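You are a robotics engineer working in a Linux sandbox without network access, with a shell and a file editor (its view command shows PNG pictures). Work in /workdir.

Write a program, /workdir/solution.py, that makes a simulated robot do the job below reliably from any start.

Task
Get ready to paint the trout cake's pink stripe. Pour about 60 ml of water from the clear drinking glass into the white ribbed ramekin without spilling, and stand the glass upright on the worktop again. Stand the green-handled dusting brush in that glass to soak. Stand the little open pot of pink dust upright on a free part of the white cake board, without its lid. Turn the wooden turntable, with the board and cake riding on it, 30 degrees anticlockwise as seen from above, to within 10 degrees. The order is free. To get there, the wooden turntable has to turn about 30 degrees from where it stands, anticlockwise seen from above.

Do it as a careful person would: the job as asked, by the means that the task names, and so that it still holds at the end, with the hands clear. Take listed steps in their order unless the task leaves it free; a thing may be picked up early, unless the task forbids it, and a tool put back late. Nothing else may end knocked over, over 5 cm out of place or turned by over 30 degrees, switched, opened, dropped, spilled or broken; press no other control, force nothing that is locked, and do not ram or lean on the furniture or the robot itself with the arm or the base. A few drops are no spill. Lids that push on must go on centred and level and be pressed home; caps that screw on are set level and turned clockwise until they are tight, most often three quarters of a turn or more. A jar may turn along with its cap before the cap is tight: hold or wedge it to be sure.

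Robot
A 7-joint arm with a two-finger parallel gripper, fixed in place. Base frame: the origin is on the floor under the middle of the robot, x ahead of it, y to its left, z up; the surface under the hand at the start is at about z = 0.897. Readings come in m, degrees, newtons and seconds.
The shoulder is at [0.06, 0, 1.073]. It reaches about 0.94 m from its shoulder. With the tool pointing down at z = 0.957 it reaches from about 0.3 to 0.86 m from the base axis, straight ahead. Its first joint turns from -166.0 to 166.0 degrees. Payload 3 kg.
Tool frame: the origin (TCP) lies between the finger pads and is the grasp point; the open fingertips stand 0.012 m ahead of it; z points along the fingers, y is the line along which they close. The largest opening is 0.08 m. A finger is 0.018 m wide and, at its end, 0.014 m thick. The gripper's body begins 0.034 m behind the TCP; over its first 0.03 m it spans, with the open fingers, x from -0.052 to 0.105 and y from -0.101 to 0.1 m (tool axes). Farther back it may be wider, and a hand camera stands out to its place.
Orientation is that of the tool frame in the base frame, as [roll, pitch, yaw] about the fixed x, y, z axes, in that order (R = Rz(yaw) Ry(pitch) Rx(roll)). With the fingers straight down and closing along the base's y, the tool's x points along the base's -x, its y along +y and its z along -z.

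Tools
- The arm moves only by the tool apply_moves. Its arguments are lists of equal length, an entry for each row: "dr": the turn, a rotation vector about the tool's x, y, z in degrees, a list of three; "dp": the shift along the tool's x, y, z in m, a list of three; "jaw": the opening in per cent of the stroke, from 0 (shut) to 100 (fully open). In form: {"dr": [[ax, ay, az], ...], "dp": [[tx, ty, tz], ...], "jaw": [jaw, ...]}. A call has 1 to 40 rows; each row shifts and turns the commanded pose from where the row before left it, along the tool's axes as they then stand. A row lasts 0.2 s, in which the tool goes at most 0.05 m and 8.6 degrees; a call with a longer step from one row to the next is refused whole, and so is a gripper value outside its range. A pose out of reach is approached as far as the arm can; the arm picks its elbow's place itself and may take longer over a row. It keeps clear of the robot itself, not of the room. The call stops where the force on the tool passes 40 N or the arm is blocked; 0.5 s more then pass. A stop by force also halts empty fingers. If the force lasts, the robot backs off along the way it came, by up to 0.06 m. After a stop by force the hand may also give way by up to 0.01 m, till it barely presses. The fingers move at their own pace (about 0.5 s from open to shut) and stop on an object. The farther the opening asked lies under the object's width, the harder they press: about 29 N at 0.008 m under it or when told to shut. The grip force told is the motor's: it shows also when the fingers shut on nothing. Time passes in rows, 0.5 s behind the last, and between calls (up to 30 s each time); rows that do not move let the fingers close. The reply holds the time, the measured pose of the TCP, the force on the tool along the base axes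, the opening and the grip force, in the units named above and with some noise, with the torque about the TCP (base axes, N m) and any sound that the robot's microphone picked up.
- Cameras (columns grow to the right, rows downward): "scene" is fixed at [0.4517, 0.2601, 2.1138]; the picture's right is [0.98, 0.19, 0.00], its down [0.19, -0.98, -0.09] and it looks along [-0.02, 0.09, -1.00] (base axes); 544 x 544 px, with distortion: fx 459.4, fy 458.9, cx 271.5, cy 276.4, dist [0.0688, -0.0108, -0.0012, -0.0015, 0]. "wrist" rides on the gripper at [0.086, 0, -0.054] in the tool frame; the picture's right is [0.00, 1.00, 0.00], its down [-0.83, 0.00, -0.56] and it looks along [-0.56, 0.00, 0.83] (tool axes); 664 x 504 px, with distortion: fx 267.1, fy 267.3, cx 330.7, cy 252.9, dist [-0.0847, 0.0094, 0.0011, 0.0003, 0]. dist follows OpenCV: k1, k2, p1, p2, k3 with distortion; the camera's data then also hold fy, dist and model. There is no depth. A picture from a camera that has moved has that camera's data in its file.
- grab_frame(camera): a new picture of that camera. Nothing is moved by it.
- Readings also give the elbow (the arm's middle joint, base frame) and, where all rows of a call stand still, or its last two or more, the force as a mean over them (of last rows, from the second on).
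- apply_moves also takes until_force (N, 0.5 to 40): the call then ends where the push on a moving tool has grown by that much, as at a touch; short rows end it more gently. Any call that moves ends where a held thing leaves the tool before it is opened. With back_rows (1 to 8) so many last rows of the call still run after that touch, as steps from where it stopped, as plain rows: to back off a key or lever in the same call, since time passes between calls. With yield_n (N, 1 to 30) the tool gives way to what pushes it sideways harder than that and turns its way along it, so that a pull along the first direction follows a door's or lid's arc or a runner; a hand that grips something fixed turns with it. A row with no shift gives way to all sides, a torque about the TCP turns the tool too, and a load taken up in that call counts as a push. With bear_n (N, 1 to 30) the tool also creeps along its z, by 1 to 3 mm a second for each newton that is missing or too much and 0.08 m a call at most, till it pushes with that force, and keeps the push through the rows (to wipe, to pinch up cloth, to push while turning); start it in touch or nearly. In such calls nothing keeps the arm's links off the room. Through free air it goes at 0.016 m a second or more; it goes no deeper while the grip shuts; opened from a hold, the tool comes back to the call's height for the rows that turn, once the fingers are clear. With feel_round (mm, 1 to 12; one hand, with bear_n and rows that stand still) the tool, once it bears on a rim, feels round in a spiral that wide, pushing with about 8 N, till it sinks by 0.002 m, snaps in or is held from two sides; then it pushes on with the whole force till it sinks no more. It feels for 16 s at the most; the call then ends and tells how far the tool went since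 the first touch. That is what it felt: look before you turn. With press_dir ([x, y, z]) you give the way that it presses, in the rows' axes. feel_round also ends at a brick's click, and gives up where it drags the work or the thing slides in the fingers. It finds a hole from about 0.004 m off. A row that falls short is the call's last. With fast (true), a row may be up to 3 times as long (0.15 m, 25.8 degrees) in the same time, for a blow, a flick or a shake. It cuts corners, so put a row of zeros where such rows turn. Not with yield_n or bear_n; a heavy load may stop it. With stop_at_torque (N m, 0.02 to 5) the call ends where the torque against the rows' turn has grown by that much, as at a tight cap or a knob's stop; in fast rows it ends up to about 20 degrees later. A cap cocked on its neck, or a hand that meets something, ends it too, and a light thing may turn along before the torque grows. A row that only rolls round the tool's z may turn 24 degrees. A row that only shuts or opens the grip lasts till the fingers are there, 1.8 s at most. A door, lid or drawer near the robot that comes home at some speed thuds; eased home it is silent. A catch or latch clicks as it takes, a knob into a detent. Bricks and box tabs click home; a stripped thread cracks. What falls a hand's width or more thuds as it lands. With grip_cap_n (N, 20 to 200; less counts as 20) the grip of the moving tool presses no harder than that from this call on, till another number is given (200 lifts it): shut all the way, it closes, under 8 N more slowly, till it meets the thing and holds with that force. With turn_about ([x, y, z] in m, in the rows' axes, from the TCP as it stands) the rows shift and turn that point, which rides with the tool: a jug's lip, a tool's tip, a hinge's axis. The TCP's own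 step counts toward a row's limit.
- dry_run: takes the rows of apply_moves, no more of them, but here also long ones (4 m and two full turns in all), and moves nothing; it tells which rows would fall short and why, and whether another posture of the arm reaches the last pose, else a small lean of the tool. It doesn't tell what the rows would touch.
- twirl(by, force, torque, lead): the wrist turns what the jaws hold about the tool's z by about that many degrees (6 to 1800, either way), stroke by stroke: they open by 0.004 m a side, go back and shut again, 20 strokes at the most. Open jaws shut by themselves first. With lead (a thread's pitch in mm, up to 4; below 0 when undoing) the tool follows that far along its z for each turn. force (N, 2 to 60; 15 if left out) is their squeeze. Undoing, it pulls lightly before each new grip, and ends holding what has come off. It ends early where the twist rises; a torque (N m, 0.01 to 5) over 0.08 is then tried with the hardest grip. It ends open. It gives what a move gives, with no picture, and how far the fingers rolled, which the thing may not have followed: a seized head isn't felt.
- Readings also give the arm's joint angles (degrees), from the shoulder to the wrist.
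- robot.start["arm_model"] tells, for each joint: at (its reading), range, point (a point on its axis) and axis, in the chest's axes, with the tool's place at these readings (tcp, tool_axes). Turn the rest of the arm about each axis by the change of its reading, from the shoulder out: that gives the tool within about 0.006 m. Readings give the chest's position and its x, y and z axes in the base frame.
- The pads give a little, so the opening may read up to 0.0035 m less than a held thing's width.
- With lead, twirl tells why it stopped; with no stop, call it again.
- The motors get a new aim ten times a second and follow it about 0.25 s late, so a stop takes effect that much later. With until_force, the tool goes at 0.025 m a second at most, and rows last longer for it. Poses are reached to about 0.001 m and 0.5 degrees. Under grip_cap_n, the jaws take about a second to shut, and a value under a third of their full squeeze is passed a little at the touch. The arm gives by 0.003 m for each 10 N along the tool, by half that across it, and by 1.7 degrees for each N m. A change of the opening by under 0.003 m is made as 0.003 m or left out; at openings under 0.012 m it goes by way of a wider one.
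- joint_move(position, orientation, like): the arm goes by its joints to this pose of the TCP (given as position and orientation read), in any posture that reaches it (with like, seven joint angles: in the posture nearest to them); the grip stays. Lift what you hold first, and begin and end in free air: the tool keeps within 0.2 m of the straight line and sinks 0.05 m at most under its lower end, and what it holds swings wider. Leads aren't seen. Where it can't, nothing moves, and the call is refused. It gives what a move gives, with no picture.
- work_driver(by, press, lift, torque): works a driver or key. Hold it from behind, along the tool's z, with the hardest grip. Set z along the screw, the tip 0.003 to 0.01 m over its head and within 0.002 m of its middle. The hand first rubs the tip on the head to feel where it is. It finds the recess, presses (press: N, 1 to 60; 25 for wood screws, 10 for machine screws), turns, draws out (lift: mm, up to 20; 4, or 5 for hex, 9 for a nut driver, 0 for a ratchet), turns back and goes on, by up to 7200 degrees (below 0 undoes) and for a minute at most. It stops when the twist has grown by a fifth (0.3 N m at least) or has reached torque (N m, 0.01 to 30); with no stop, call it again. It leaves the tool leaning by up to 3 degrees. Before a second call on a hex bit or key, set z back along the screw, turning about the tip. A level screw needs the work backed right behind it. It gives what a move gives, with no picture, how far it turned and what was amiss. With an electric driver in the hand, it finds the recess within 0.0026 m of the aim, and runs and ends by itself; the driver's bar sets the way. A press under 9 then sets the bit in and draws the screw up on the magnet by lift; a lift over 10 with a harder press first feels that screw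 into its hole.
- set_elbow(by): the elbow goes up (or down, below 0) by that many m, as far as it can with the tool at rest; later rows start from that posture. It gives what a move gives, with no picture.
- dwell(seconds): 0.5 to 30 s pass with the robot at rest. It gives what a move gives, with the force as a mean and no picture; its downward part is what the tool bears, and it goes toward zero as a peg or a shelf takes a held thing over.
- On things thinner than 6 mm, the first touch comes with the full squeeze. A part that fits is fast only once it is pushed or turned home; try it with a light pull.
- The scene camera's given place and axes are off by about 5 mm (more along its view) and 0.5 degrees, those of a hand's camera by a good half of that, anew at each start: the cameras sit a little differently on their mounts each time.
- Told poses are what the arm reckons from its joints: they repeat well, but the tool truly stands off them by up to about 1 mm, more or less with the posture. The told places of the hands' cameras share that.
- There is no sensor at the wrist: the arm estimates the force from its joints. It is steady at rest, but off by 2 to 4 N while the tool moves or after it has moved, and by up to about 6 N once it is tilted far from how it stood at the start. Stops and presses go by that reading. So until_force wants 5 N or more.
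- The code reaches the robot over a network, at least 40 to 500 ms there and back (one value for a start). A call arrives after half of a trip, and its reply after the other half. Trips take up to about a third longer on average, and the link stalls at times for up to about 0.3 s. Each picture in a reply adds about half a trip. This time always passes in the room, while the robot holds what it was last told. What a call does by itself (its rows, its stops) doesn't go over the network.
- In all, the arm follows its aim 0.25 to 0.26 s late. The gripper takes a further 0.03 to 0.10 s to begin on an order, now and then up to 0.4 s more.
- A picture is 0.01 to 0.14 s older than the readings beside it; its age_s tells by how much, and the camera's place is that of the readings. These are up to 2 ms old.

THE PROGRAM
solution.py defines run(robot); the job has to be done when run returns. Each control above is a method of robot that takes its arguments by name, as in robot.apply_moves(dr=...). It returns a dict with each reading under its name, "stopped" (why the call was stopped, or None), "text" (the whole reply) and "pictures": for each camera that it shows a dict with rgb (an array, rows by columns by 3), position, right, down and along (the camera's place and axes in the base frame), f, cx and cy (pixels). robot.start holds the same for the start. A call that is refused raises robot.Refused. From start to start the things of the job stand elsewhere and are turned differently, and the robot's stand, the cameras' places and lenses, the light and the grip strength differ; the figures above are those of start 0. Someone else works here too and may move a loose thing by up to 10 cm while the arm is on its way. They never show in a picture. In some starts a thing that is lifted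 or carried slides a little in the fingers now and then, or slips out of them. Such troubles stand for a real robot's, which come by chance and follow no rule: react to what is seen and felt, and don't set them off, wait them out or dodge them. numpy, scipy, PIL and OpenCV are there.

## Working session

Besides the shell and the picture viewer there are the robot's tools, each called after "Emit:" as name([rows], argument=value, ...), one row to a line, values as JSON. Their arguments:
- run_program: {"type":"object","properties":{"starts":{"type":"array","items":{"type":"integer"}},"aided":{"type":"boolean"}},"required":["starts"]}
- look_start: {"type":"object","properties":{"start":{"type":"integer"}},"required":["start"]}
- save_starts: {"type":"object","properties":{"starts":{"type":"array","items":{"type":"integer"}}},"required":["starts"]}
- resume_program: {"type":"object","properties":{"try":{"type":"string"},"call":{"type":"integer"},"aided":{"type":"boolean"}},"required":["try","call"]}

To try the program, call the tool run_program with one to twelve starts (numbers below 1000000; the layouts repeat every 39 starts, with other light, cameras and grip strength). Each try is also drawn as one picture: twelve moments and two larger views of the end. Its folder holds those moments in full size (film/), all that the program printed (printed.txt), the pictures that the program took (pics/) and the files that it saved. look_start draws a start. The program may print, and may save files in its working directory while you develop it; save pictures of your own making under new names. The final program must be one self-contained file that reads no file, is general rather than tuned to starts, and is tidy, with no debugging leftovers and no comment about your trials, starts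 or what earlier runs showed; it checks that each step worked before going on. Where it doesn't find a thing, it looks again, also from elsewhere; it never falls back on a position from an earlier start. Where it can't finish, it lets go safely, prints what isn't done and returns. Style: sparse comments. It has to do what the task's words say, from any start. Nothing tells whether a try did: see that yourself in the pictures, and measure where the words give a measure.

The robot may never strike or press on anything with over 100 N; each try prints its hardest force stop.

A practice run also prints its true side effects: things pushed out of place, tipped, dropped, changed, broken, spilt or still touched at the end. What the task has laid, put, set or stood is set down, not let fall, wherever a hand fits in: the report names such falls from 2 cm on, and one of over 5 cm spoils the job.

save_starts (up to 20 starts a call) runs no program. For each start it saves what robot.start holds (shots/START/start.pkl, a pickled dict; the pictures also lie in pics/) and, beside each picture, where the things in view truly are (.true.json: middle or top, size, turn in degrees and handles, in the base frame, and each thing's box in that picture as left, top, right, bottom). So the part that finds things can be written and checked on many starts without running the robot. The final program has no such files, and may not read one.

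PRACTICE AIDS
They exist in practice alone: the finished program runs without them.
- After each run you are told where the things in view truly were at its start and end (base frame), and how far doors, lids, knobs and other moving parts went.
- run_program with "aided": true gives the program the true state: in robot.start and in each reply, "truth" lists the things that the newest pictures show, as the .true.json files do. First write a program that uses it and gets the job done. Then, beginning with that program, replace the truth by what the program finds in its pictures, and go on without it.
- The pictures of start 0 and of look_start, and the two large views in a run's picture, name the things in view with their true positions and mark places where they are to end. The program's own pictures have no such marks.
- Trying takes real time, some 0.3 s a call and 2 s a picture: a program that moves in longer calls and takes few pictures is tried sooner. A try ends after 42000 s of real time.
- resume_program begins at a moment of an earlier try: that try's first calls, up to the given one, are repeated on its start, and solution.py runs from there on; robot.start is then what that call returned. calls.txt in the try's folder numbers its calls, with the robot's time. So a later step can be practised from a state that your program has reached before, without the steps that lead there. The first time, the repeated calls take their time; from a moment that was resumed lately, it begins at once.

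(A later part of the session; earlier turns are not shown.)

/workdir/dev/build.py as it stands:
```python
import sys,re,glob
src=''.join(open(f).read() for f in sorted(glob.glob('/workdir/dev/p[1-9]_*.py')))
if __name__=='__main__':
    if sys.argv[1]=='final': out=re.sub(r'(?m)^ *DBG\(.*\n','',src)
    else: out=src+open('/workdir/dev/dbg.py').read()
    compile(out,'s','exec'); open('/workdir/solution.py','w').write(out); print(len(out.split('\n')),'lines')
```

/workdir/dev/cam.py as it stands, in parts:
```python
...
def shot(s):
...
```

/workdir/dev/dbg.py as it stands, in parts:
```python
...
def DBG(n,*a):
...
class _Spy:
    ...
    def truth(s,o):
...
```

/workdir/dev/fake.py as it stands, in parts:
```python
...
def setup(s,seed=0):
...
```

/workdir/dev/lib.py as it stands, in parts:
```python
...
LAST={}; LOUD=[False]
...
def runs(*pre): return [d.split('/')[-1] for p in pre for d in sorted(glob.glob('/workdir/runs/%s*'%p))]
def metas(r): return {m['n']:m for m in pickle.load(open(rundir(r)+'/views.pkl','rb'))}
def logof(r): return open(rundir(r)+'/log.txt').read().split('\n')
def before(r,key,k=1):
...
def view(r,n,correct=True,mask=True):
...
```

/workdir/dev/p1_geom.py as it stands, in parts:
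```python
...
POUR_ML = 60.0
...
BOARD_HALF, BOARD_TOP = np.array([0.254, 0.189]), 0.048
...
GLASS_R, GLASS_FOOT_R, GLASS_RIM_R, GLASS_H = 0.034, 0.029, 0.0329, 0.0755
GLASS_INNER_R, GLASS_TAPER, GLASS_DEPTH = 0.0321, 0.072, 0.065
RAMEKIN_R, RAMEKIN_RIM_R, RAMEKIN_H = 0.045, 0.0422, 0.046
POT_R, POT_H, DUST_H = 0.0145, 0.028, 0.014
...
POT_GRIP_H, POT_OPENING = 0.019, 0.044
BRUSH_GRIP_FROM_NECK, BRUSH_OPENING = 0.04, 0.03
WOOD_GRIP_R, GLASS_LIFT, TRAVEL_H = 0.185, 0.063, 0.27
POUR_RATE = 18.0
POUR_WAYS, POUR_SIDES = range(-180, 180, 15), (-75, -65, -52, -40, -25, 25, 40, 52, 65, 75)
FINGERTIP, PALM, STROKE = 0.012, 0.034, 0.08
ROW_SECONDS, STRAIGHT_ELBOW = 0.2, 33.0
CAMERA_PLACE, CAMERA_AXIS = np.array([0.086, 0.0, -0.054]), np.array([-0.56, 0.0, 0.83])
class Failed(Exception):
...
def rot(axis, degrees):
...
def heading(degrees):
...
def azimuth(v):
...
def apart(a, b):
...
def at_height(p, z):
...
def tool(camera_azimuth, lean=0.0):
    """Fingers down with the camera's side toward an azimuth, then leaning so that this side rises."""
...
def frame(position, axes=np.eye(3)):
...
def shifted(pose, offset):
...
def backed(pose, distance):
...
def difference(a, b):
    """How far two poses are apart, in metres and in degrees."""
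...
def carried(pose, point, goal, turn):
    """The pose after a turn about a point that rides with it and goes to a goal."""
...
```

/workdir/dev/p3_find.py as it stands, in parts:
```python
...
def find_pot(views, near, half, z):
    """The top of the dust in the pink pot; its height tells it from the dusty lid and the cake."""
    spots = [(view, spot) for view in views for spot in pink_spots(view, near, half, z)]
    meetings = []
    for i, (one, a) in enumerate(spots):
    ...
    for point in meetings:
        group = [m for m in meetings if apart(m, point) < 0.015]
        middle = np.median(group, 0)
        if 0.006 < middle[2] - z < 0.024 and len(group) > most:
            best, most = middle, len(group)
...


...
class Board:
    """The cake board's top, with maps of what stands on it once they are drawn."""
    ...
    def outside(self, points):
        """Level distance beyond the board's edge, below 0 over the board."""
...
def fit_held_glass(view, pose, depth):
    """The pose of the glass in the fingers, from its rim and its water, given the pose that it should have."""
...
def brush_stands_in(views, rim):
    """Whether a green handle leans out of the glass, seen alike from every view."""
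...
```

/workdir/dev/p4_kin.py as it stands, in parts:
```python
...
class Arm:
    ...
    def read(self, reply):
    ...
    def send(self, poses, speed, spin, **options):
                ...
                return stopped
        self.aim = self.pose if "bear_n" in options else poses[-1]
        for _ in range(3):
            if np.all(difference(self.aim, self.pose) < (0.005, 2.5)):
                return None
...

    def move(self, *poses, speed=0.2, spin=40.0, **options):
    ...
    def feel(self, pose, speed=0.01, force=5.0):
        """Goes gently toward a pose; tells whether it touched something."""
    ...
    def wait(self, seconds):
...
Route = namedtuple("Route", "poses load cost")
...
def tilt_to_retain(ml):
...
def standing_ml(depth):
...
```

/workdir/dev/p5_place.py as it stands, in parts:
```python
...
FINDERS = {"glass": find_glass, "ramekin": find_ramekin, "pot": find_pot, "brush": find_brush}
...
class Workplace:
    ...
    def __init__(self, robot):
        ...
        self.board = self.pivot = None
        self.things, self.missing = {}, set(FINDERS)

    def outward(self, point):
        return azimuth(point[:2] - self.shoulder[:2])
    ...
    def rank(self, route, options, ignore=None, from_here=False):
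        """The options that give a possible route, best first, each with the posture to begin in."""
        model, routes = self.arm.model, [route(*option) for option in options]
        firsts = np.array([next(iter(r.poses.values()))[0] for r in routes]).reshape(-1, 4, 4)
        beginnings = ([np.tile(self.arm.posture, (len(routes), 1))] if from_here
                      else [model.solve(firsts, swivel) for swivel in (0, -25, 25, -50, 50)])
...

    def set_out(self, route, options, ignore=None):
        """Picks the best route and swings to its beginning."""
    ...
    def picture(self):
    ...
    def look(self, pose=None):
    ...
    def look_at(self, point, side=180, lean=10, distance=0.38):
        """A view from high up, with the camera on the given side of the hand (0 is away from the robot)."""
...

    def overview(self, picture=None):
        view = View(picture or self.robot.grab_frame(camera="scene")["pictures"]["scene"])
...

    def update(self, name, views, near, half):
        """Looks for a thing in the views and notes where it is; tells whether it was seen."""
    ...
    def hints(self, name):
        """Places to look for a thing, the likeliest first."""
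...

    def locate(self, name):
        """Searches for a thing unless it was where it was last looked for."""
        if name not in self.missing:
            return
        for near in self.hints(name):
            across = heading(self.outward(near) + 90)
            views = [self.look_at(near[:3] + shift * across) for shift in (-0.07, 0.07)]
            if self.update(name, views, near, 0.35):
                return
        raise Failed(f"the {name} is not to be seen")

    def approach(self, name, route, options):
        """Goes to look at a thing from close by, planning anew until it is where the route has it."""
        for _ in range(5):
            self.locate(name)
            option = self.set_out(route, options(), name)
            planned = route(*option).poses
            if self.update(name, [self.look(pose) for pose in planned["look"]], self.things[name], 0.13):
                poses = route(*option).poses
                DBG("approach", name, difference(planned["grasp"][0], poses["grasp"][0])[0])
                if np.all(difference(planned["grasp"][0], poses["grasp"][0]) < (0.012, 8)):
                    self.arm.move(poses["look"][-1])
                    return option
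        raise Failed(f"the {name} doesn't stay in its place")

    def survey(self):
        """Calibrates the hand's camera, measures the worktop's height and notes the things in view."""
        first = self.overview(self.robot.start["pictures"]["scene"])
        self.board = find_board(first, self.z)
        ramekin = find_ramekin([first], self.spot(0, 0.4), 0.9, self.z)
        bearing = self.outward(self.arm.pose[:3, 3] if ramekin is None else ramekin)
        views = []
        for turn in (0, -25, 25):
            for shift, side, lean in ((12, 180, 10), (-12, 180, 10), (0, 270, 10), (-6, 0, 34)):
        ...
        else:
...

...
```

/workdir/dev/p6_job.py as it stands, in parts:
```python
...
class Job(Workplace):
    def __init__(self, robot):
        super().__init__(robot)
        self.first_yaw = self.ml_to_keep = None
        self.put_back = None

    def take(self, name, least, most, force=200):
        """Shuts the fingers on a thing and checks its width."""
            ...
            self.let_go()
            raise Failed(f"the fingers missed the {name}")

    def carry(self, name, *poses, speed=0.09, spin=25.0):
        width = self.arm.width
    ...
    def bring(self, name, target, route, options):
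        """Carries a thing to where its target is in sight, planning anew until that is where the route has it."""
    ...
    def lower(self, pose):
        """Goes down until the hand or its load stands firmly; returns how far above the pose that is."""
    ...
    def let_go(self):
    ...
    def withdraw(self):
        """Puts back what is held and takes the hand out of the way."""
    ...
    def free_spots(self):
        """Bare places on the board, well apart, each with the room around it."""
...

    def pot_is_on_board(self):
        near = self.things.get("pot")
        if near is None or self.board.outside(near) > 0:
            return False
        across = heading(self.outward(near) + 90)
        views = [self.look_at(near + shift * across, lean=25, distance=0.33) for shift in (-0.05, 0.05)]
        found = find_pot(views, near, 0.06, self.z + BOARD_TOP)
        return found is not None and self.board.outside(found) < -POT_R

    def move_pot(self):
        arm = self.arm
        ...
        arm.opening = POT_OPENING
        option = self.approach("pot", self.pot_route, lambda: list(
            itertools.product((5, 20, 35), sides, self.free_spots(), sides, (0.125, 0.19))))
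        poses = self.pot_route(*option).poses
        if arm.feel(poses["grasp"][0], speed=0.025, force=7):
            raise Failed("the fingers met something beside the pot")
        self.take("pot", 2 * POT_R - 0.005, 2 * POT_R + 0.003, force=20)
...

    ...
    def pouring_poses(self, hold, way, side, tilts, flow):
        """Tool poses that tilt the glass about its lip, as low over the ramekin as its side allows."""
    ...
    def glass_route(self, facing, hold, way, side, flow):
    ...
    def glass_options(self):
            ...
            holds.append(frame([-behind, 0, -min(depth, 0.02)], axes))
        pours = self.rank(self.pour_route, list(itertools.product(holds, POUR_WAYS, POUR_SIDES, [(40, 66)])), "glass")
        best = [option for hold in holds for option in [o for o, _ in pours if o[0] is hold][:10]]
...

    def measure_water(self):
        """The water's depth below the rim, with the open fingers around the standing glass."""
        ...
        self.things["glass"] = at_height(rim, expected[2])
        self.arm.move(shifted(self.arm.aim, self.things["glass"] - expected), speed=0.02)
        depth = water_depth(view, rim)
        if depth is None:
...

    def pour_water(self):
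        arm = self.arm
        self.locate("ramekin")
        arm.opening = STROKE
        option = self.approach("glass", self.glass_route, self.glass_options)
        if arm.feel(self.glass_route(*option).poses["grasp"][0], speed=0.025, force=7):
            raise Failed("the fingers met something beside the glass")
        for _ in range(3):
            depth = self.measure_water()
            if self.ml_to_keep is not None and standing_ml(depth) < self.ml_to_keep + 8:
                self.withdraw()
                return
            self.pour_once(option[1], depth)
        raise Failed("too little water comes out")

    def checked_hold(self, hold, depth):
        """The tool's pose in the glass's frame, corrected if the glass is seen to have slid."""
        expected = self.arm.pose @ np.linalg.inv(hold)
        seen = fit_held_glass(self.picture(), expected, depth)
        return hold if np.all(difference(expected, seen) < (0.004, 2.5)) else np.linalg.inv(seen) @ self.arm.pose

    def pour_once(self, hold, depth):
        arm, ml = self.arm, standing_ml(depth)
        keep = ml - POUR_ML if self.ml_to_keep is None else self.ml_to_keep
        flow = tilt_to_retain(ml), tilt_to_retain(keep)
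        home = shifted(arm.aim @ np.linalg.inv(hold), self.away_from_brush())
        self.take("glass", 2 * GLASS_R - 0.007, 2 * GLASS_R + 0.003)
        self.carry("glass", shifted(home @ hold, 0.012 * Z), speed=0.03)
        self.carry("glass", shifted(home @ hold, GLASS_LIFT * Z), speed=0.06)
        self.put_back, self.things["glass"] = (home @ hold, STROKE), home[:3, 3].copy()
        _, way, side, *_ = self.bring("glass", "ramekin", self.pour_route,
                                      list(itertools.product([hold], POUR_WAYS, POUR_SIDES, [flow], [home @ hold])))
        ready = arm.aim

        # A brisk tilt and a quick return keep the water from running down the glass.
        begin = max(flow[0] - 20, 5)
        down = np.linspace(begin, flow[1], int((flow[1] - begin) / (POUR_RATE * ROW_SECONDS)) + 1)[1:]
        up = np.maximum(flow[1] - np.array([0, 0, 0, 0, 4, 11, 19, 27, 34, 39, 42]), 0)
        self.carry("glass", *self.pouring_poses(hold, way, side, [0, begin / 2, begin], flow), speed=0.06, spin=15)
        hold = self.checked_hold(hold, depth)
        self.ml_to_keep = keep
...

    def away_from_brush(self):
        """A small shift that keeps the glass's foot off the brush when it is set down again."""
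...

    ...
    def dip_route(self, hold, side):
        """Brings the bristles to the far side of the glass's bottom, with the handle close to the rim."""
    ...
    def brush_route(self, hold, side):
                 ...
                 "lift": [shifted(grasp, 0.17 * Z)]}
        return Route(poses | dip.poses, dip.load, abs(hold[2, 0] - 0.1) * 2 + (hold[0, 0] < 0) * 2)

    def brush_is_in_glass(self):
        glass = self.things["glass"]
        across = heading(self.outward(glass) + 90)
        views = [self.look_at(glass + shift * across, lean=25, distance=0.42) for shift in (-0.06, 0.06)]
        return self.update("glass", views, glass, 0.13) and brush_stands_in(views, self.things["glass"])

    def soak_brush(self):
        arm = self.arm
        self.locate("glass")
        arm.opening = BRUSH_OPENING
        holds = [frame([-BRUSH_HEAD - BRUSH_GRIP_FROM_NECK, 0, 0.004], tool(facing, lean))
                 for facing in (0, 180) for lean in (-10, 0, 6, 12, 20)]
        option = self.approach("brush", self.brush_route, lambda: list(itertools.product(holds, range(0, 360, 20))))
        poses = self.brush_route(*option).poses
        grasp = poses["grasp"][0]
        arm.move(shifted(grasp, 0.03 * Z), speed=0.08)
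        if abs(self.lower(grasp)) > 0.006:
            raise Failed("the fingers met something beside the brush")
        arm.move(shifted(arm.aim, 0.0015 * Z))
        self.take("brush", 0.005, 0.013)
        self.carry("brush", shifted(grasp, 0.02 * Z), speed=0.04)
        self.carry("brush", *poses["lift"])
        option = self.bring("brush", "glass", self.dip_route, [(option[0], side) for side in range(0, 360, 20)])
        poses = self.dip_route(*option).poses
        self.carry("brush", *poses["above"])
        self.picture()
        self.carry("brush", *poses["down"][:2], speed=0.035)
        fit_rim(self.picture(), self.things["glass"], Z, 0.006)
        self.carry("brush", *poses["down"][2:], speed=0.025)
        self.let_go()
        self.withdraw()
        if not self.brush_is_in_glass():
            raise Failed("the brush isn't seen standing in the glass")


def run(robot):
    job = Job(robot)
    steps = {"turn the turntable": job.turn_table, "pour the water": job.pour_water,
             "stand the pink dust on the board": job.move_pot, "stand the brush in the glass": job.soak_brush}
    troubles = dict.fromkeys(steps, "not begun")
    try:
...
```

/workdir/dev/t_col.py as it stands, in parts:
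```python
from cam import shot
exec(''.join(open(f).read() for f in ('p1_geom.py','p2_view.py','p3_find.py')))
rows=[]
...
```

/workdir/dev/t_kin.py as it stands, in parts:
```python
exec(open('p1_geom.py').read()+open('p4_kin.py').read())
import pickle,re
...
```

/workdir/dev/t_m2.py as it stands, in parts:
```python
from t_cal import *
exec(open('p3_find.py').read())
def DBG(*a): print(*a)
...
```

```bash
cd /workdir/dev && python3 summ.py 013 014 015 | cut -c1-420; grep -h TRUE ../runs/016_start4222/log.txt | head -14; cat ../runs/016_start4222/calls.txt | head -5
```

```text
013_start5 rest 1.2 wood 1.0 lower 0.3/0.7/-0.1/0.8 ml 111/66/60 cpu 19
      22:moved green pot lid 75mm (hand 64mm) tilt 180; 22:moved green dust pot 87mm (hand 115mm) tilt 0; 22:moved blue pot lid 110mm (hand 186mm) tilt 180; 22:moved blue dust pot 131mm (hand 184mm) tilt 0; 96:slide glass [3 0 1] tilt 1; KeyError: 'centre'
014_start0 rest 1.3 wood -0.6 ml 109/53 lower -0.1/-0.5/-1.0 in 1.00 cpu 29
014_start14 rest 0.6 wood 0.4 ml 109/108/52 lower 0.6/-0.2/-0.1 in 1.00 cpu 34
      41:STOP  the held thing left the tool; t; 41:moved glass 13mm (hand 75mm) tilt 0; 41:the glass slipped out of the fingers
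014_start27 rest 1.2 wood 0.2 ml 111/53 lower -2.5/-0.6/-1.1 in 1.00 cpu 21
      49:slide glass [ 3  0 -2] tilt 3
014_start37 rest 0.6 wood -0.6 ml 109/52 lower -0.0/-0.1/-2.5 in 1.00 cpu 32
014_start38 rest 1.1 wood 0.1 ml 109/51 lower 1.0/0.3/-1.5 in 1.00 cpu 31
014_start7 rest 1.1 wood 0.2 ml 112/109/108/55 lower -0.6/-1.2/-0.8 in 1.00 cpu 21
      42:STOP  the held thing left the tool; t; 42:moved glass 14mm (hand 78mm) tilt 0; 42:the glass slipped out of the fingers; 48:off glass 9; 55:STOP  the held thing left the tool; t; 55:moved glass 12mm (hand 78mm) tilt 0; 55:the glass slipped out of the fingers; 61:off glass 4
015_start1 rest 0.6 wood 1.1 ml 109/53 lower -0.5/-0.4/0.9 in 1.00 cpu 29
015_start10 rest 0.2 wood 0.4 ml 110/54 lower 0.1/1.0/0.2 in 1.00 cpu 22
015_start11 rest 0.8 wood 0.2 ml 109/52 lower 1.0/0.5/-0.4 in 1.00 cpu 23
      23:the arm fell short; 64:off pot 5
015_start12 rest 0.5 wood -0.7 ml 110/52 lower 0.3/0.4/-1.0 in 1.00 cpu 23
      64:off pot 4
015_start15 rest 0.6 wood -0.5 ml 111/54 lower 0.2/-0.0/-0.9 in 1.00 cpu 17
015_start2 rest 0.4 wood 0.2 ml 110/52 lower 0.3/0.2/-1.0 in 1.00 cpu 18
015_start25 rest -0.1 wood 0.2 ml 110/54 lower 0.1/0.0/-0.2 in 1.00 cpu 24
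      64:off pot 4
015_start3 rest 0.6 wood 0.8 ml 109/49 lower -0.6/0.0/0.4 in 1.00 cpu 22
015_start4 rest 1.1 wood -0.1 ml 109/53 lower 0.1/-0.3/-0.5 in 1.00 cpu 28
      24:the arm fell short
015_start6 rest 0.5 wood 1.3 ml 111/56 lower -0.2/-0.1/0.2 in 1.00 cpu 19
015_start8 rest 0.5 wood -0.3 ml 111/61 lower -2.1/-0.7/-0.6 in 1.00 cpu 21
      45:slide glass [ 3  2 -3] tilt 18
015_start9 rest 0.2 wood 1.0 ml 109/53 lower -0.0/0.4/0.6 in 1.00 cpu 22
      23:the arm fell short
        TRUE water glass [  0.639   0.081   0.937 -51.      0.   ] 
        TRUE ramekin [0.935 0.152 0.923 3.    0.   ] 
        TRUE dusting brush [ 0.505  0.128  0.906 43.    92.   ] 
        TRUE pink dust pot [  0.772  -0.133   0.914 155.      0.   ] 
        TRUE cake board [  0.523   0.493   0.942 155.      0.   ] 
        TRUE wooden turntable [ 0.473  0.479  0.927 -0.     0.   ] 
        TRUE trout cake [  0.515   0.484   0.988 155.      0.   ] 
        TRUE flat brush [  0.726   0.003   0.903 -44.     90.   ] 
        TRUE pink pot lid [  0.746  -0.044   0.903 130.    180.   ] 
        TRUE work sheet [ 0.837 -0.098  0.9    0.     0.   ] 
        TRUE mixing dish [  0.869  -0.051   0.907 130.      0.   ] 
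        TRUE cake board [   0.509    0.516    0.942 -175.       0.   ] 
        TRUE wooden turntable [ 0.473  0.479  0.927 29.4    0.   ] 
        TRUE trout cake [   0.507    0.504    0.988 -175.       0.   ] 
1 3.0 s joint_move
2 4.2 s dwell
3 4.3 s grab_frame
4 6.1 s joint_move
5 7.2 s dwell
```

```bash
cd /workdir/dev && for s in 4222 2047 9797; do grep -A8 "^    wood" ../runs/016_start$s/log.txt | grep -v TRUE | cut -c1-150; grep "calib" ../runs/016_start$s/log.txt | awk '{print $NF}'; done; cat fake.py
```

```text
    wood True 0.0020
22 apply t47 31 [0.4874, 0.2902, 0.9481] q[ 37   4  -3 133   0  42 -76] w0.0000 F[-2  1  9]  
23 apply t49 6 [0.4868, 0.2905, 1.0631] q[ 36  -5  -2 126   0  59 -76] w0.0000 F[-1  0  0]  
    trouble turn the turntable the arm fell short
27 apply t54 3 [0.4873, 0.2898, 1.1695] q[ 36  -8  -1 114   0  74 -76] w0.0000 F[ 0  0 -1]  
    rank view_route 9 18 1.0094 (((0 -10) [ 56   9   0  79   0 101   0]))
0.8982
    wood True 0.0008
22 apply t46 31 [0.4347, 0.3614, 0.946] q[ 43   5   1 132   0  42 -69] w0.0000 F[ 1 -2 11]  
23 apply t48 6 [0.4334, 0.3608, 1.0622] q[ 42  -4   2 125   0  59 -69] w0.0000 F[ 0 -1  0]  
    rank view_route 9 18 1.0259 (((0 -10) [ 66  15   0  71   0 103   0]))
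24 apply t50 3 [0.4341, 0.3608, 1.1629] q[ 42  -8   2 114   0  74 -69] w0.0000 F[ 0 -2  0]  
25 joint t52 0 [0.3003, 0.5424, 1.241] q[ 63  15   4  72  -1 103   1] w0.0000 F[ 1  0 -3]  
0.8974
    wood True -0.0002
22 apply t48 31 [0.3379, 0.4071, 0.9527] q[ 54   0   2 137   0  42 -20] w0.0000 F[2 3 9]  
23 apply t50 6 [0.3367, 0.4059, 1.068] q[ 53  -9   2 130   0  60 -21] w0.0000 F[0 1 1]  
    rank view_route 9 18 1.0534 (((0 -10) [ 64  19   0  65   0 106   0]))
24 apply t51 3 [0.3368, 0.4057, 1.1696] q[ 52 -13   3 118   1  74 -21] w0.0000 F[-1 -1 -1]  
    trouble turn the turntable the arm fell short
0.9048
import lib,sys
from lib import *
import os
if not os.path.exists('maps.pkl'):
    V=[view(13,n) for n in (27,30)]; b=Board(np.array([0.4831,0.5526,0.9499]),3.97); b.map_cake(V); b.map_clutter(V); pickle.dump((b.to_cake,b.to_clutter),open('maps.pkl','wb'))
MAPS=pickle.load(open('maps.pkl','rb'))
class R0:
    class Refused(Exception): pass
def setup(s,seed=0):
    d,T=shot(s); r=R0(); r.start=d; j=Job(r); j.z=z=T['ramekin']['foot_top_z'][0]
    j.pivot=at_height(T['wooden turntable']['pivot'],z+WOOD_TOP)
    j.board=Board(at_height(T['cake board']['centre'],z+BOARD_TOP),T['cake board']['yaw']-180); j.board.to_cake,j.board.to_clutter=MAPS
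    w=T['dusting brush']['yaw']+90
    j.things=dict(glass=at_height(T['water glass']['centre'],z+GLASS_H),ramekin=at_height(T['ramekin']['centre'],z+RAMEKIN_H),pot=at_height(T['pink dust pot']['centre'],z+DUST_H),
      brush=np.append(at_height(T['dusting brush']['centre']+0.028*heading(w),z+BRUSH_AXIS_H),w))
    j.missing=set(); j.see_board=lambda:None
    return j
def turn(j):
    j.board.centre=j.pivot+rot(Z,30)@(j.board.centre-j.pivot); j.board.yaw+=30
def sh(a):
    if isinstance(a,np.ndarray) and a.shape==(4,4): return 'LB'[int(a[0,0]<0)]+'%.0f'%np.degrees(np.arcsin(a[2,0]))
    if isinstance(a,tuple) and isinstance(a[0],np.ndarray): return 'r%.0f'%(a[1]*1000)
    if isinstance(a,tuple): return ''
    return str(a)
class Stop(Exception): pass
def best(j,f):
    def so(route,options,ignore=None): j.rank(route,options,ignore); raise Stop
    j.set_out=so
    try: f()
    except Stop:
        n,k,N,c,r=LAST['rank']; return '%3d %.1f %-20s'%(k,c,' '.join(map(sh,r[0][0]))+' s%.0f'%r[0][1][2])
    except Failed as e: return 'FAIL %-23s'%LAST['rank'][0]
if __name__=='__main__':
    for s in (map(int,sys.argv[1:]) if sys.argv[1:] else range(39)):
        t=time.time(); j=setup(s); o=[best(j,lambda:j.drag_rim(30))[:17]]; turn(j)
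        o+=[best(j,f) for f in (j.pour_water,j.move_pot,j.soak_brush)]
        print('%2d'%s,'|'.join(o),'%.0fs'%(time.time()-t),flush=True)
```

```bash
cd /workdir/dev && for r in 015_start8 014_start27 015_start9; do echo $r; sed -n '/take glass/,/lower/p' ../runs/$r/log.txt | grep -v "rank\|rim \|    ramekin" | sed 's/q\[.*\] w/w/' | cut -c1-120 | head -26; done
```

```text
015_start8
    take glass 0.0668
40 apply t80 3 [0.6135, 0.251, 0.9752] w0.0668 F[ 1  1 -4]  
        TRUE water glass [   0.615    0.248    0.949 -157.       0.   ] inhand [-16.1  -0.1  20.9]
41 apply t82 5 [0.6135, 0.2512, 1.0261] w0.0668 F[ 0  1 -4]  
        TRUE water glass [   0.615    0.248    1.    -157.       0.   ] inhand [-15.9  -0.   21. ]
42 apply t85 14 [0.7427, 0.4522, 1.026] w0.0661 F[ 0 -1 -1]  
        TRUE water glass [   0.746    0.45     1.003 -103.       2.   ] inhand [-13.7   1.8  18.8]
        TRUE trout print [1.073 0.251 0.9   0.    0.   ] 
44 pic wrist
    held glass [0.7456 0.4512 1.0395] [0.2353 1.8795] 0.6590
    slide [ 0.0001 -0.0002  0.0009]
45 apply t91 14 [0.79, 0.4007, 1.0229] w0.0661 F[ 1 -1  0]  
        TRUE water glass [   0.788    0.404    1.001 -104.      18.   ] inhand [-13.1   1.8  17.9]
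46 apply t96 22 [0.79, 0.4009, 1.0231] w0.0661 F[-1 -1 -2]  
        TRUE water glass [   0.789    0.404    1.001 -104.      16.   ] inhand [-12.7   1.6  18.3]
48 apply t103 14 [0.7431, 0.4515, 1.0257] w0.0661 F[ 0 -1 -1]  
        TRUE water glass [   0.747    0.449    1.003 -103.       3.   ] inhand [-13.1   2.   19. ]
49 apply t107 17 [0.6135, 0.2517, 0.9875] w0.0661 F[ 1  1 -3]  
        TRUE water glass [   0.614    0.248    0.965 -161.       3.   ] inhand [-13.4   1.1  18.4]
50 apply t108 4 [0.6136, 0.2513, 0.9687] w0.0661 F[-1  1 -2]  
        TRUE water glass [   0.614    0.247    0.946 -161.       3.   ] inhand [-13.2   1.4  18.9]
51 apply t111 19 [0.6139, 0.2518, 0.9612] w0.0661 F[0 1 0] STOP stopped in row 11: the force on the tool changed by as m
        TRUE water glass [   0.614    0.248    0.939 -161.       3.   ] inhand [-13.2   1.5  18.2]
    lower -0.0021
014_start27
    take glass 0.0659
40 apply t72 3 [0.311, -0.6971, 0.9819] w0.0659 F[-1  0 -4]  
        TRUE water glass [ 0.308 -0.701  0.955 91.     1.   ] inhand [-19.2  -0.6  19.5]
41 apply t74 5 [0.3114, -0.697, 1.033] w0.0659 F[-1  1 -4]  
        TRUE water glass [ 0.308 -0.701  1.006 91.     1.   ] inhand [-19.1  -0.4  19.8]
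42 apply t77 11 [0.4194, -0.8159, 1.0328] w0.0659 F[-2  2 -1]  
        TRUE water glass [  0.421  -0.821   1.005 145.      1.   ] inhand [-19.7  -0.9  20.3]
44 pic wrist
    held glass [ 0.4191 -0.8211  1.0432] [-0.9191 -0.7819] 0.5413
    slide [-0.0007 -0.0005 -0.0017]
45 apply t82 15 [0.3594, -0.8532, 1.0301] w0.0653 F[-1  1 -3]  
        TRUE water glass [  0.368  -0.855   1.004 147.     20.   ] inhand [-18.    0.1  20.9]
46 apply t87 22 [0.3605, -0.8526, 1.0305] w0.0653 F[-1  2 -4]  
48 apply t94 15 [0.4199, -0.8152, 1.0336] w0.0653 F[-1  2 -2]  
        TRUE water glass [  0.421  -0.821   1.007 148.      2.   ] inhand [-18.3  -0.3  20.2]
49 apply t97 14 [0.3118, -0.697, 0.9955] w0.0649 F[-2  0 -2]  
        TRUE water glass [ 0.308 -0.701  0.972 95.     3.   ] inhand [-16.1  -0.1  18. ]
50 apply t98 4 [0.311, -0.6968, 0.9768] w0.0649 F[-2  0 -4]  
        TRUE water glass [ 0.308 -0.701  0.953 95.     3.   ] inhand [-16.6  -0.8  17.8]
51 apply t102 19 [0.3117, -0.6963, 0.9675] w0.0649 F[-2  1 -1] STOP stopped in row 13: the force on the tool changed by 
        TRUE water glass [ 0.308 -0.7    0.944 95.     3.   ] inhand [-16.3   0.1  17.7]
    lower -0.0025
015_start9
    take glass 0.0667
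40 apply t90 3 [0.6021, 0.0445, 0.9791] w0.0667 F[ 0 -2 -1]  
        TRUE water glass [  0.602   0.042   0.957 130.      0.   ] inhand [-10.6   0.3  19.5]
41 apply t92 5 [0.6018, 0.0441, 1.0304] w0.0667 F[ 1 -3  0]  
        TRUE water glass [  0.602   0.042   1.008 130.      0.   ] inhand [-11.1  -0.1  19.6]
42 apply t96 12 [0.675, 0.2377, 1.0304] w0.0667 F[ 0 -2  0]  
        TRUE water glass [  0.677   0.236   1.008 178.      0.   ] inhand [-10.8   0.1  19.8]
44 pic wrist
    held glass [0.6756 0.2354 1.0445] [-0.9132 -0.2506] 0.4988
    slide [-0.0003 -0.0002 -0.0011]
45 apply t102 14 [0.7049, 0.1773, 1.0271] w0.0667 F[ 0  0 -2]  
        TRUE water glass [  0.703   0.183   1.005 179.     20.   ] inhand [-11.1  -0.1  20. ]
46 apply t108 22 [0.7048, 0.1766, 1.0276] w0.0663 F[ 0 -2 -2]  
48 apply t114 14 [0.6737, 0.237, 1.0308] w0.0663 F[ 1  0 -1]  
        TRUE water glass [  0.676   0.236   1.008 178.      0.   ] inhand [-11.   -0.6  20.1]
49 apply t118 15 [0.6017, 0.0441, 0.9925] w0.0655 F[ 1 -2  0]  
        TRUE water glass [  0.602   0.039   0.97  125.      0.   ] inhand [-8.7  0.1 21.4]
50 apply t120 4 [0.6022, 0.0441, 0.9733] w0.0655 F[ 1 -1  1]  
        TRUE water glass [  0.603   0.039   0.951 125.      0.   ] inhand [-8.5 -0.4 21.2]
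51 apply t123 19 [0.6018, 0.0439, 0.9672] w0.0655 F[ 1 -1  1] STOP stopped in row 11: the force on the tool changed by a
        TRUE water glass [  0.602   0.039   0.945 125.      0.   ] inhand [-8.7  0.2 21. ]
    lower -0.0000
```

```bash
cd /workdir/dev && cat > t_g.py <<'E'
from fake import *
d,T=shot(0); 
for k,v in T.items(): print(k,v.get('size'))
for s in range(39):
    d,T=shot(s); j=setup(s); p=T['pink dust pot']['centre']
    g=[1000*(apart(p,T[k]['centre'])-max(T[k]['size'][:2])/2-POT_R) if k in T else 999 for k in('mixing dish','pink pot lid')]
    fb=T.get('flat brush'); f=999
    if fb: 
        w=heading(fb['yaw']+90); L=max(fb['size'])/2; o=at_height(np.array(p)-fb['centre'],0); f=1000*(np.linalg.norm(o-w*np.clip(o@w,-L,L))-POT_R-0.004)
    sw=[]
    for name,r in(('glass',GLASS_R),('ramekin',RAMEKIN_R)):
        sw.append(1000*min(Board(j.pivot+rot(Z,a)@(j.board.centre-j.pivot),j.board.yaw+a).outside(j.things[name])-r for a in range(0,34,3)))
    print(s,'dish %.0f lid %.0f flat %.0f | sweep glass %.0f ram %.0f'%(*g,f,*sw))
E
python3 t_g.py
```

```text
water glass [0.068, 0.066, 0.075]
ramekin [0.09, 0.088, 0.046]
dusting brush [0.021, 0.02, 0.205]
pink dust pot [0.029, 0.029, 0.028]
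cake board [0.508, 0.378, 0.012]
wooden turntable None
green pot lid [0.034, 0.034, 0.005]
green dust pot [0.029, 0.029, 0.028]
blue dust pot [0.029, 0.029, 0.028]
blue pot lid [0.034, 0.034, 0.005]
0 dish 999 lid 999 flat 999 | sweep glass 69 ram 134
1 dish 999 lid 999 flat 999 | sweep glass 169 ram 40
2 dish 999 lid 999 flat 999 | sweep glass 171 ram 120
3 dish 999 lid 999 flat 999 | sweep glass 168 ram 47
4 dish 134 lid 71 flat 48 | sweep glass 168 ram 181
5 dish 999 lid 999 flat 193 | sweep glass 170 ram 34
6 dish 999 lid 141 flat 191 | sweep glass 64 ram 72
7 dish 999 lid 999 flat 999 | sweep glass 59 ram 75
8 dish 999 lid 999 flat 999 | sweep glass 40 ram 117
9 dish 999 lid 999 flat 999 | sweep glass 169 ram 46
10 dish 999 lid 999 flat 999 | sweep glass 103 ram 190
11 dish 999 lid 999 flat 999 | sweep glass 169 ram 40
12 dish 999 lid 999 flat 999 | sweep glass 171 ram 151
13 dish 999 lid 999 flat 999 | sweep glass 168 ram 129
14 dish 999 lid 999 flat 999 | sweep glass 167 ram 46
15 dish 999 lid 999 flat 999 | sweep glass 112 ram 186
16 dish 999 lid 999 flat 999 | sweep glass 169 ram 37
17 dish 999 lid 999 flat 999 | sweep glass 86 ram 193
18 dish 999 lid 999 flat 999 | sweep glass 170 ram 118
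19 dish 999 lid 999 flat 999 | sweep glass 168 ram 83
20 dish 999 lid 999 flat 999 | sweep glass 172 ram 30
21 dish 999 lid 999 flat 999 | sweep glass 170 ram 30
22 dish 140 lid 266 flat 323 | sweep glass 172 ram 71
23 dish 999 lid 999 flat 999 | sweep glass 168 ram 41
24 dish 999 lid 999 flat 999 | sweep glass 168 ram 147
25 dish 999 lid 999 flat 999 | sweep glass 168 ram 38
26 dish 115 lid 263 flat 299 | sweep glass 68 ram 175
27 dish 999 lid 55 flat 999 | sweep glass 37 ram 154
28 dish 999 lid 999 flat 999 | sweep glass 171 ram 47
29 dish 999 lid 268 flat 328 | sweep glass 69 ram 62
30 dish 999 lid 999 flat 999 | sweep glass 169 ram 47
31 dish 999 lid 999 flat 999 | sweep glass 103 ram 73
32 dish 999 lid 999 flat 999 | sweep glass 35 ram 72
33 dish 999 lid 999 flat 999 | sweep glass 169 ram 38
34 dish 999 lid 999 flat 999 | sweep glass 172 ram 19
35 dish 999 lid 249 flat 273 | sweep glass 172 ram 34
36 dish 999 lid 999 flat 999 | sweep glass 99 ram 39
37 dish 189 lid 274 flat 328 | sweep glass 49 ram 208
38 dish 999 lid 198 flat 254 | sweep glass 170 ram 20
```

```bash
cd /workdir/dev && cat > t_g.py <<'E'
from lib import *
o=[]
for r in runs('014','015','016'):
    T={}
    for m in metas(r).values():
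        for t in m['truth'] or []: T.setdefault(t['name'],t)
    p=T['pink dust pot']['centre']
    g=[1000*(apart(p,T[k]['centre'])-max(T[k]['size'][:2])/2-POT_R) if k in T else 999 for k in('mixing dish','pink pot lid')]
    fb=T.get('flat brush'); f=999
    if fb: 
        w=heading(fb['yaw']+90); L=max(fb['size'])/2; d=at_height(np.array(p)-fb['centre'],0); f=1000*(np.linalg.norm(d-w*np.clip(d@w,-L,L))-POT_R-0.004)
    o.append('%s: %.0f %.0f %.0f'%(r[9:],*g,f))
print(' | '.join(o))
for k in('mixing dish','pink pot lid','flat brush','work sheet','trout print'): print(k,T.get(k,{}).get('size'))
E
python3 t_g.py
```

```text
0: 103 120 153 | 14: 116 262 299 | 27: 88 55 88 | 37: 189 274 328 | 38: 76 198 254 | 7: 131 212 266 | 1: 68 224 241 | 10: 63 61 109 | 11: 33 163 214 | 12: 189 243 278 | 15: 58 204 244 | 2: 72 215 261 | 25: 185 271 324 | 3: 22 145 200 | 4: 134 71 48 | 6: 89 141 191 | 8: 140 199 245 | 9: 120 184 236 | 1013: 76 198 254 | 10808: 67 134 192 | 2047: 132 193 244 | 3101: 116 44 34 | 4222: 63 61 109 | 5333: 168 268 328 | 6464: 168 268 328 | 7575: 120 184 236 | 8686: 157 230 275 | 9797: 140 200 245
mixing dish [0.1, 0.098, 0.014]
pink pot lid [0.034, 0.034, 0.005]
flat brush [0.011, 0.007, 0.19]
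work sheet None
trout print None
```

```bash
cd /workdir/dev && mkdir -p bak016 && cp p?_*.py bak016/ && python3 - <<'E'
import re
def sub(f,a,b):
    s=open(f).read(); assert s.count(a)==1,(f,a,s.count(a)); open(f,'w').write(s.replace(a,b))
sub('p3_find.py','''if apart(m, point) < 0.015]''','''if np.linalg.norm(m - point) < 0.018]''')
sub('p3_find.py','0.006 < middle[2] - z < 0.024','0.007 < middle[2] - z < 0.032')
sub('p4_kin.py','''self.aim = self.pose if "bear_n" in options else poses[-1]''','''self.aim = backed(self.pose, -GIVE_PER_N * options["bear_n"]) if "bear_n" in options else poses[-1]''')
sub('p1_geom.py','ROW_SECONDS, STRAIGHT_ELBOW = 0.2, 33.0','ROW_SECONDS, STRAIGHT_ELBOW, GIVE_PER_N = 0.2, 33.0, 0.0004')
sub('p1_geom.py','BRUSH_GRIP_FROM_NECK, BRUSH_OPENING = 0.04, 0.03','BRUSH_GRIPS_FROM_TIP, BRUSH_OPENING = (0.115, 0.145, 0.175, 0.09), 0.03')
sub('p4_kin.py','(0.005, 2.5)','(0.006, 3)')

sub('p5_place.py','''        self.things, self.missing = {}, set(FINDERS)
''','''        self.things, self.missing = {}, set(FINDERS)
        self.blocked_grasps = []
''')
s=open('p5_place.py').read()
a=s.index('    def locate('); b=s.index('    def survey(')
s=s[:a]+'''    def locate(self, name):
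        """Finds a thing from high up, and notes anew the tall things around it."""
        for near in self.hints(name):
            views = self.look_twice(near[:3])
            if self.update(name, views, near, 0.35):
                for other in ("ramekin", "glass"):
                    if other != name and other in self.things and apart(self.things[other], near) < 0.35:
                        self.update(other, views, self.things[other], 0.13)
                return
        raise Failed(f"the {name} is not to be seen")

    def approach(self, name, route, options, target=None):
        """Goes to look at a thing from close by, planning anew until it is where the route has it."""
        def untried(option):
            return not any(np.all(difference(route(*option).poses["grasp"][0], grasp) < (0.015, 28))
                           for grasp in self.blocked_grasps)

        self.missing.add(name)
        for _ in range(5):
            for needed in (name, target):
                if needed in self.missing:
                    self.locate(needed)
            option = self.set_out(route, list(filter(untried, options())), name)
            planned = route(*option).poses
            if self.update(name, [self.look(pose) for pose in planned["look"]], self.things[name], 0.13):
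                poses = route(*option).poses
                DBG("approach", name, difference(planned["grasp"][0], poses["grasp"][0])[0])
                if np.all(difference(planned["grasp"][0], poses["grasp"][0]) < (0.012, 8)):
                    self.arm.move(poses["look"][-1])
                    return option
        raise Failed(f"the {name} isn't found again from close by")

'''+s[b:]
s=s.replace('''    def overview(self''','''    def look_twice(self, point, lean=10, distance=0.38):
        across = heading(self.outward(point) + 90)
        return [self.look_at(point + shift * across, 180, lean, distance) for shift in (-0.065, 0.065)]

    def overview(self''')
open('p5_place.py','w').write(s)
E
grep -n "def look_at" -A8 p5_place.py | head -3
```

```text
86:    def look_at(self, point, side=180, lean=10, distance=0.38):
87-        """A view from high up, with the camera on the given side of the hand (0 is away from the robot)."""
88-        def view_route(turn, change):
```

```bash
cd /workdir/dev && python3 - <<'E'
def sub(f,a,b):
    s=open(f).read(); assert s.count(a)==1,(f,a,s.count(a)); open(f,'w').write(s.replace(a,b))
def between(f,a,b,new):
    s=open(f).read(); i=s.index(a); j=s.index(b,i) if b else len(s); open(f,'w').write(s[:i]+new+s[j:])
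f='p6_job.py'
sub(f,'''        self.first_yaw = self.ml_to_keep = None
        self.put_back = None
''','''        self.first_yaw = self.ml_to_keep = self.glass_place = None
        self.flow = (40, 66)  # the tilts at which the water begins and ends to run; a guess until it is measured
        self.put_back, self.taken = None, set()

    def blocked(self, name, grasp):
        self.blocked_grasps.append(grasp)
        return Failed(f"the fingers met something beside the {name}")
''')
sub(f,'''            raise Failed(f"the fingers missed the {name}")
''','''            raise Failed(f"the fingers missed the {name}")
        self.taken.add(name)
''')
sub(f,'raise Failed("the fingers met something beside the pot")','raise self.blocked("pot", poses["grasp"][0])')
between(f,'    def pot_is_on_board','    def move_pot','''    def pot_is_on_board(self):
        if "pot" not in self.taken or self.board.outside(self.things["pot"]) > 0:
            return False
        near = self.things["pot"]
        found = find_pot(self.look_twice(near, lean=25, distance=0.33), near, 0.12, self.z + BOARD_TOP)
        return found is not None and self.board.outside(found) < -POT_R

''')
sub(f,'POUR_SIDES, [(40, 66)])','POUR_SIDES, [self.flow])')
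sub(f,'''        self.arm.move(shifted(self.arm.aim, self.things["glass"] - expected), speed=0.02)
''','')
between(f,'    def pour_water','    def away_from_brush','''    def pour_water(self):
        arm = self.arm
        arm.opening = STROKE
        option = self.approach("glass", self.glass_route, self.glass_options, "ramekin")
        grasp = self.glass_route(*option).poses["grasp"][0]
        if arm.feel(grasp, speed=0.025, force=7):
            raise self.blocked("glass", grasp)
        for _ in range(3):
            depth = self.measure_water()
            arm.move(*self.glass_route(*option).poses["grasp"], speed=0.02, spin=10)
            if self.ml_to_keep is not None and standing_ml(depth) < self.ml_to_keep + POUR_SLACK_ML:
                return
            self.pour_once(option[1], depth)
        raise Failed("too little water comes out")

    def checked_hold(self, hold, depth):
        """The tool's pose in the frame of the upright glass, corrected if the glass is seen to have slid."""
        expected = self.arm.pose @ np.linalg.inv(hold)
        seen = fit_held_glass(self.picture(), expected, depth)
        return hold if np.all(difference(expected, seen) < (0.004, 3)) else np.linalg.inv(seen) @ self.arm.pose

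    def pour_once(self, hold, depth):
        arm, ml, grasp = self.arm, standing_ml(depth), self.arm.aim
        keep = ml - POUR_ML if self.ml_to_keep is None else self.ml_to_keep
        self.flow = flow = tilt_to_retain(ml), tilt_to_retain(keep)
        if self.glass_place is None or apart(self.glass_place, self.things["glass"]) > 0.03:
            self.glass_place = self.things["glass"] + self.away_from_brush()
        home = frame(self.glass_place, grasp[:3, :3] @ hold[:3, :3].T)

        self.take("glass", 2 * GLASS_R - 0.007, 2 * GLASS_R + 0.003)
        self.carry("glass", shifted(grasp, 0.012 * Z), speed=0.03)
        self.carry("glass", shifted(grasp, GLASS_LIFT * Z), speed=0.06)
        self.put_back, self.things["glass"] = (home @ hold, STROKE), self.glass_place.copy()
        _, way, side, *_ = self.bring("glass", "ramekin", self.pour_route,
                                      list(itertools.product([hold], POUR_WAYS, POUR_SIDES, [flow], [home @ hold])))
        ready, hold = arm.aim, self.checked_hold(hold, depth)

        # A brisk tilt and a quick return keep the water from running down the glass.
        begin = max(flow[0] - 20, 5)
        down = np.linspace(begin, flow[1], int((flow[1] - begin) / (POUR_RATE * ROW_SECONDS)) + 1)[1:]
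        up = np.maximum(flow[1] - np.array([0, 0, 0, 0, 4, 11, 19, 27, 34, 39, 42]), 0)
        self.carry("glass", *self.pouring_poses(hold, way, side, [0, begin / 2, begin], flow), speed=0.06, spin=15)
        self.ml_to_keep = keep
        try:
            self.carry("glass", *self.pouring_poses(hold, way, side, [*down, *up], flow), speed=0.245, spin=42.5)
            arm.wait(2)
        finally:
            self.carry("glass", *self.pouring_poses(hold, way, side, [up[-1] / 2, 0], flow), ready, speed=0.06, spin=15)
        self.carry("glass", shifted(home @ hold, GLASS_LIFT * Z), shifted(home @ hold, 0.025 * Z))
        self.lower(home @ hold)
        self.let_go()
        arm.wait(1)

''')
sub(f,'''        return Route(poses | dip.poses, dip.load, abs(hold[2, 0] - 0.1) * 2 + (hold[0, 0] < 0) * 2)''',
'''        cost = 2 * abs(hold[2, 0] - 0.1) + 2 * (hold[0, 0] < 0) + 50 * abs(hold[0, 3] + BRUSH_GRIPS_FROM_TIP[0])
        return Route(poses | dip.poses, dip.load, cost)''')
between(f,'    def brush_is_in_glass',None,'''    def brush_is_in_glass(self):
        if "brush" not in self.taken:
            return False
        views = self.look_twice(self.things["glass"], lean=25, distance=0.42)
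        return self.update("glass", views, self.things["glass"], 0.13) and brush_stands_in(views, self.things["glass"])

    def soak_brush(self):
        arm = self.arm
        if self.brush_is_in_glass():
            return
        arm.opening = BRUSH_OPENING
        holds = [frame([-from_tip, 0, 0.004], tool(facing, lean))
                 for from_tip in BRUSH_GRIPS_FROM_TIP for facing in (0, 180) for lean in (-10, 0, 6, 12, 20)]
        sides = range(0, 360, 20)
        option = self.approach("brush", self.brush_route, lambda: itertools.product(holds, sides), "glass")
        poses = self.brush_route(*option).poses
        grasp = poses["grasp"][0]
        arm.move(shifted(grasp, 0.05 * Z), speed=0.08)
        if abs(self.lower(grasp)) > 0.006:
            raise self.blocked("brush", grasp)
        arm.move(shifted(arm.aim, 0.0015 * Z))
        self.take("brush", 0.004, 0.013)
        self.carry("brush", shifted(grasp, 0.02 * Z), speed=0.04)
        self.carry("brush", *poses["lift"])
        option = self.bring("brush", "glass", self.dip_route, [(option[0], side) for side in sides])
        poses = self.dip_route(*option).poses
        self.carry("brush", *poses["above"])
        self.carry("brush", *poses["down"], speed=0.03)
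        self.let_go()
        self.withdraw()
        if not self.brush_is_in_glass():
            raise Failed("the brush isn't seen standing in the glass")

    def attempt(self, step):
        """Tries a step several times, each from a free and empty hand; returns the last trouble if none worked."""
        for _ in range(6):
            try:
                self.withdraw()
                step()
                return None
            except (Failed, self.robot.Refused, ValueError, cv2.error) as trouble:
                DBG("trouble", "a b c", step.__name__, str(trouble))
                last = trouble
        return last


def run(robot):
    job = Job(robot)
    steps = {"turn the turntable": job.turn_table, "pour the water": job.pour_water,
             "stand the pink dust on the board": job.move_pot, "stand the brush in the glass": job.soak_brush,
             "take the hand clear": job.withdraw}
    blind = job.attempt(job.survey)
    for name, step in steps.items():
        trouble = blind or job.attempt(step)
        print(f"Not done: {name} ({trouble})" if trouble else f"Done: {name}")
''')
sub(f,'''lambda: list(
            itertools.product((5, 20, 35), sides, self.free_spots(), sides, (0.125, 0.19))))''','''
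                               lambda: itertools.product((5, 20, 35), sides, self.free_spots(), sides, (0.125, 0.19)))''')
s=open(f).read().replace('self.pot_route, \n','self.pot_route,\n'); open(f,'w').write(s)
sub('p5_place.py','''        model, routes = self.arm.model, [route(*option) for option in options]
        firsts = np.array([next(iter(r.poses.values()))[0] for r in routes]).reshape(-1, 4, 4)
''','''        if not options:
            raise Failed("there is no free place or grip left to try")
        model, routes = self.arm.model, [route(*option) for option in options]
        firsts = np.array([next(iter(r.poses.values()))[0] for r in routes])
''')
E
cat > t_h.py <<'E'
from lib import *
rng=np.random.default_rng(1)
for r in runs('014','015','016'):
    L=logof(r); 
    if r.startswith('016'): n=before(r,'slide',2)[0][0]
    else: n=before(r,'held glass',1)[0][0]
    ml=float([l for l in L if l.startswith('    water')][0].split()[1]); depth=brentq(lambda d:standing_ml(d)-ml,0,GLASS_DEPTH)
    v=view(r,n,mask=False); T=v.truth['water glass']; true=frame(np.array(T['centre'])+GLASS_H/2*Z,rot(Z,azimuth(v.hand[:3,0])))
    o=[]
    for k in range(4):
        e=true if k==0 else shifted(carried(true,v.hand[:3,3],v.hand[:3,3],rot(v.hand[:3,1],rng.uniform(-12,12))),v.hand[:3,:3]@(rng.uniform(-.007,.007,3)*[1,0,1]))
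        g=fit_held_glass(v,e,depth); d=difference(g,true); o.append('%4.1f %4.1f q%.2f'%(d[0]*1000,d[1],LAST['rim'][1]))
    print(r[9:],T['tilt'],' | '.join(o))
E
python3 t_h.py
```

```text
0 0  2.5  0.6 q0.70 |  2.5  0.7 q0.70 |  2.4  0.4 q0.71 |  2.5  0.7 q0.69
14 0  1.3  2.0 q0.50 |  1.5  1.8 q0.51 |  1.7  8.8 q0.25 |  7.2  6.0 q0.21
27 1  1.9  1.4 q0.80 |  2.1  1.6 q0.81 |  1.9  2.2 q0.81 |  1.9  1.0 q0.80
37 0  0.9  1.1 q0.66 |  0.7  0.7 q0.70 |  1.0  1.3 q0.63 |  2.8  8.2 q0.12
38 0  1.2  1.5 q0.55 |  1.1  1.3 q0.58 |  1.1  1.3 q0.59 |  1.2  1.4 q0.58
7 1  2.6  0.5 q0.60 |  2.5  1.1 q0.60 |  2.8  1.4 q0.60 |  2.8  1.4 q0.60
1 0  2.2  1.2 q0.67 |  2.5  0.2 q0.70 |  2.2  1.0 q0.68 |  2.2  1.2 q0.67
10 1  3.0  1.0 q0.62 |  2.8  0.4 q0.62 |  3.0  1.7 q0.61 |  3.0  1.6 q0.61
11 1  1.9  1.1 q0.57 |  2.0  1.1 q0.59 |  1.9  1.2 q0.56 |  2.1  1.5 q0.59
12 0  1.2  0.9 q0.75 |  9.5 11.9 q0.19 |  1.2  1.3 q0.75 |  1.3  0.9 q0.75
15 0  2.7  0.6 q0.84 |  2.6  1.2 q0.84 |  2.8  0.7 q0.84 |  2.9  1.2 q0.83
2 1  2.3  1.2 q0.72 |  2.4  0.4 q0.72 |  2.4  0.3 q0.72 |  2.2  2.0 q0.72
25 0  1.3  1.0 q0.61 |  1.3  1.0 q0.61 |  1.3  1.0 q0.61 |  1.4  0.6 q0.62
3 1  2.8  1.4 q0.64 |  3.1  1.9 q0.63 |  2.9  1.4 q0.65 |  2.8  1.3 q0.64
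4 0  2.3  1.1 q0.67 |  2.6  0.6 q0.68 |  2.2  1.2 q0.65 |  2.6  0.6 q0.68
6 0  3.8  0.9 q0.69 |  3.8  1.5 q0.70 |  3.9  2.9 q0.69 |  3.8  1.9 q0.70
8 3  1.8  2.1 q0.71 |  1.8  2.4 q0.71 |  1.8  2.3 q0.71 |  1.8  2.1 q0.70
9 0  1.3  1.1 q0.59 |  1.6  1.2 q0.60 |  1.5  1.3 q0.60 |  1.2  1.2 q0.57
1013 0  1.6  0.7 q0.70 |  1.6  0.4 q0.72 |  1.8  0.5 q0.71 |  1.8  0.5 q0.72
10808 1  0.9  1.1 q0.57 |  0.9  0.7 q0.57 |  0.9  1.1 q0.57 |  0.9  1.2 q0.56
2047 0  1.7  0.9 q0.51 |  2.0  1.6 q0.50 |  1.9  1.4 q0.51 |  7.6  5.8 q0.23
3101 0  2.7  1.2 q0.66 |  2.7  1.2 q0.66 |  2.7  1.3 q0.66 |  2.7  1.2 q0.66
4222 0  3.0  1.1 q0.84 |  2.6  0.9 q0.83 |  2.7  0.7 q0.83 |  2.9  1.1 q0.84
5333 0  1.4  1.4 q0.74 |  7.3 10.2 q0.23 |  1.4  1.4 q0.74 |  1.4  1.0 q0.74
6464 0  2.0  4.1 q0.51 |  3.7  5.6 q0.41 |  1.8  3.0 q0.67 |  1.8  3.9 q0.56
7575 0  0.5  0.5 q0.56 |  0.5  0.7 q0.57 |  0.5  0.6 q0.57 |  0.5  0.9 q0.60
8686 0  2.6  0.6 q0.85 |  2.5  1.0 q0.80 |  2.4  1.2 q0.76 |  2.9  1.3 q0.85
9797 0  1.9  1.5 q0.71 |  1.7  1.4 q0.72 |  1.6  1.3 q0.73 |  5.5  7.3 q0.25
```

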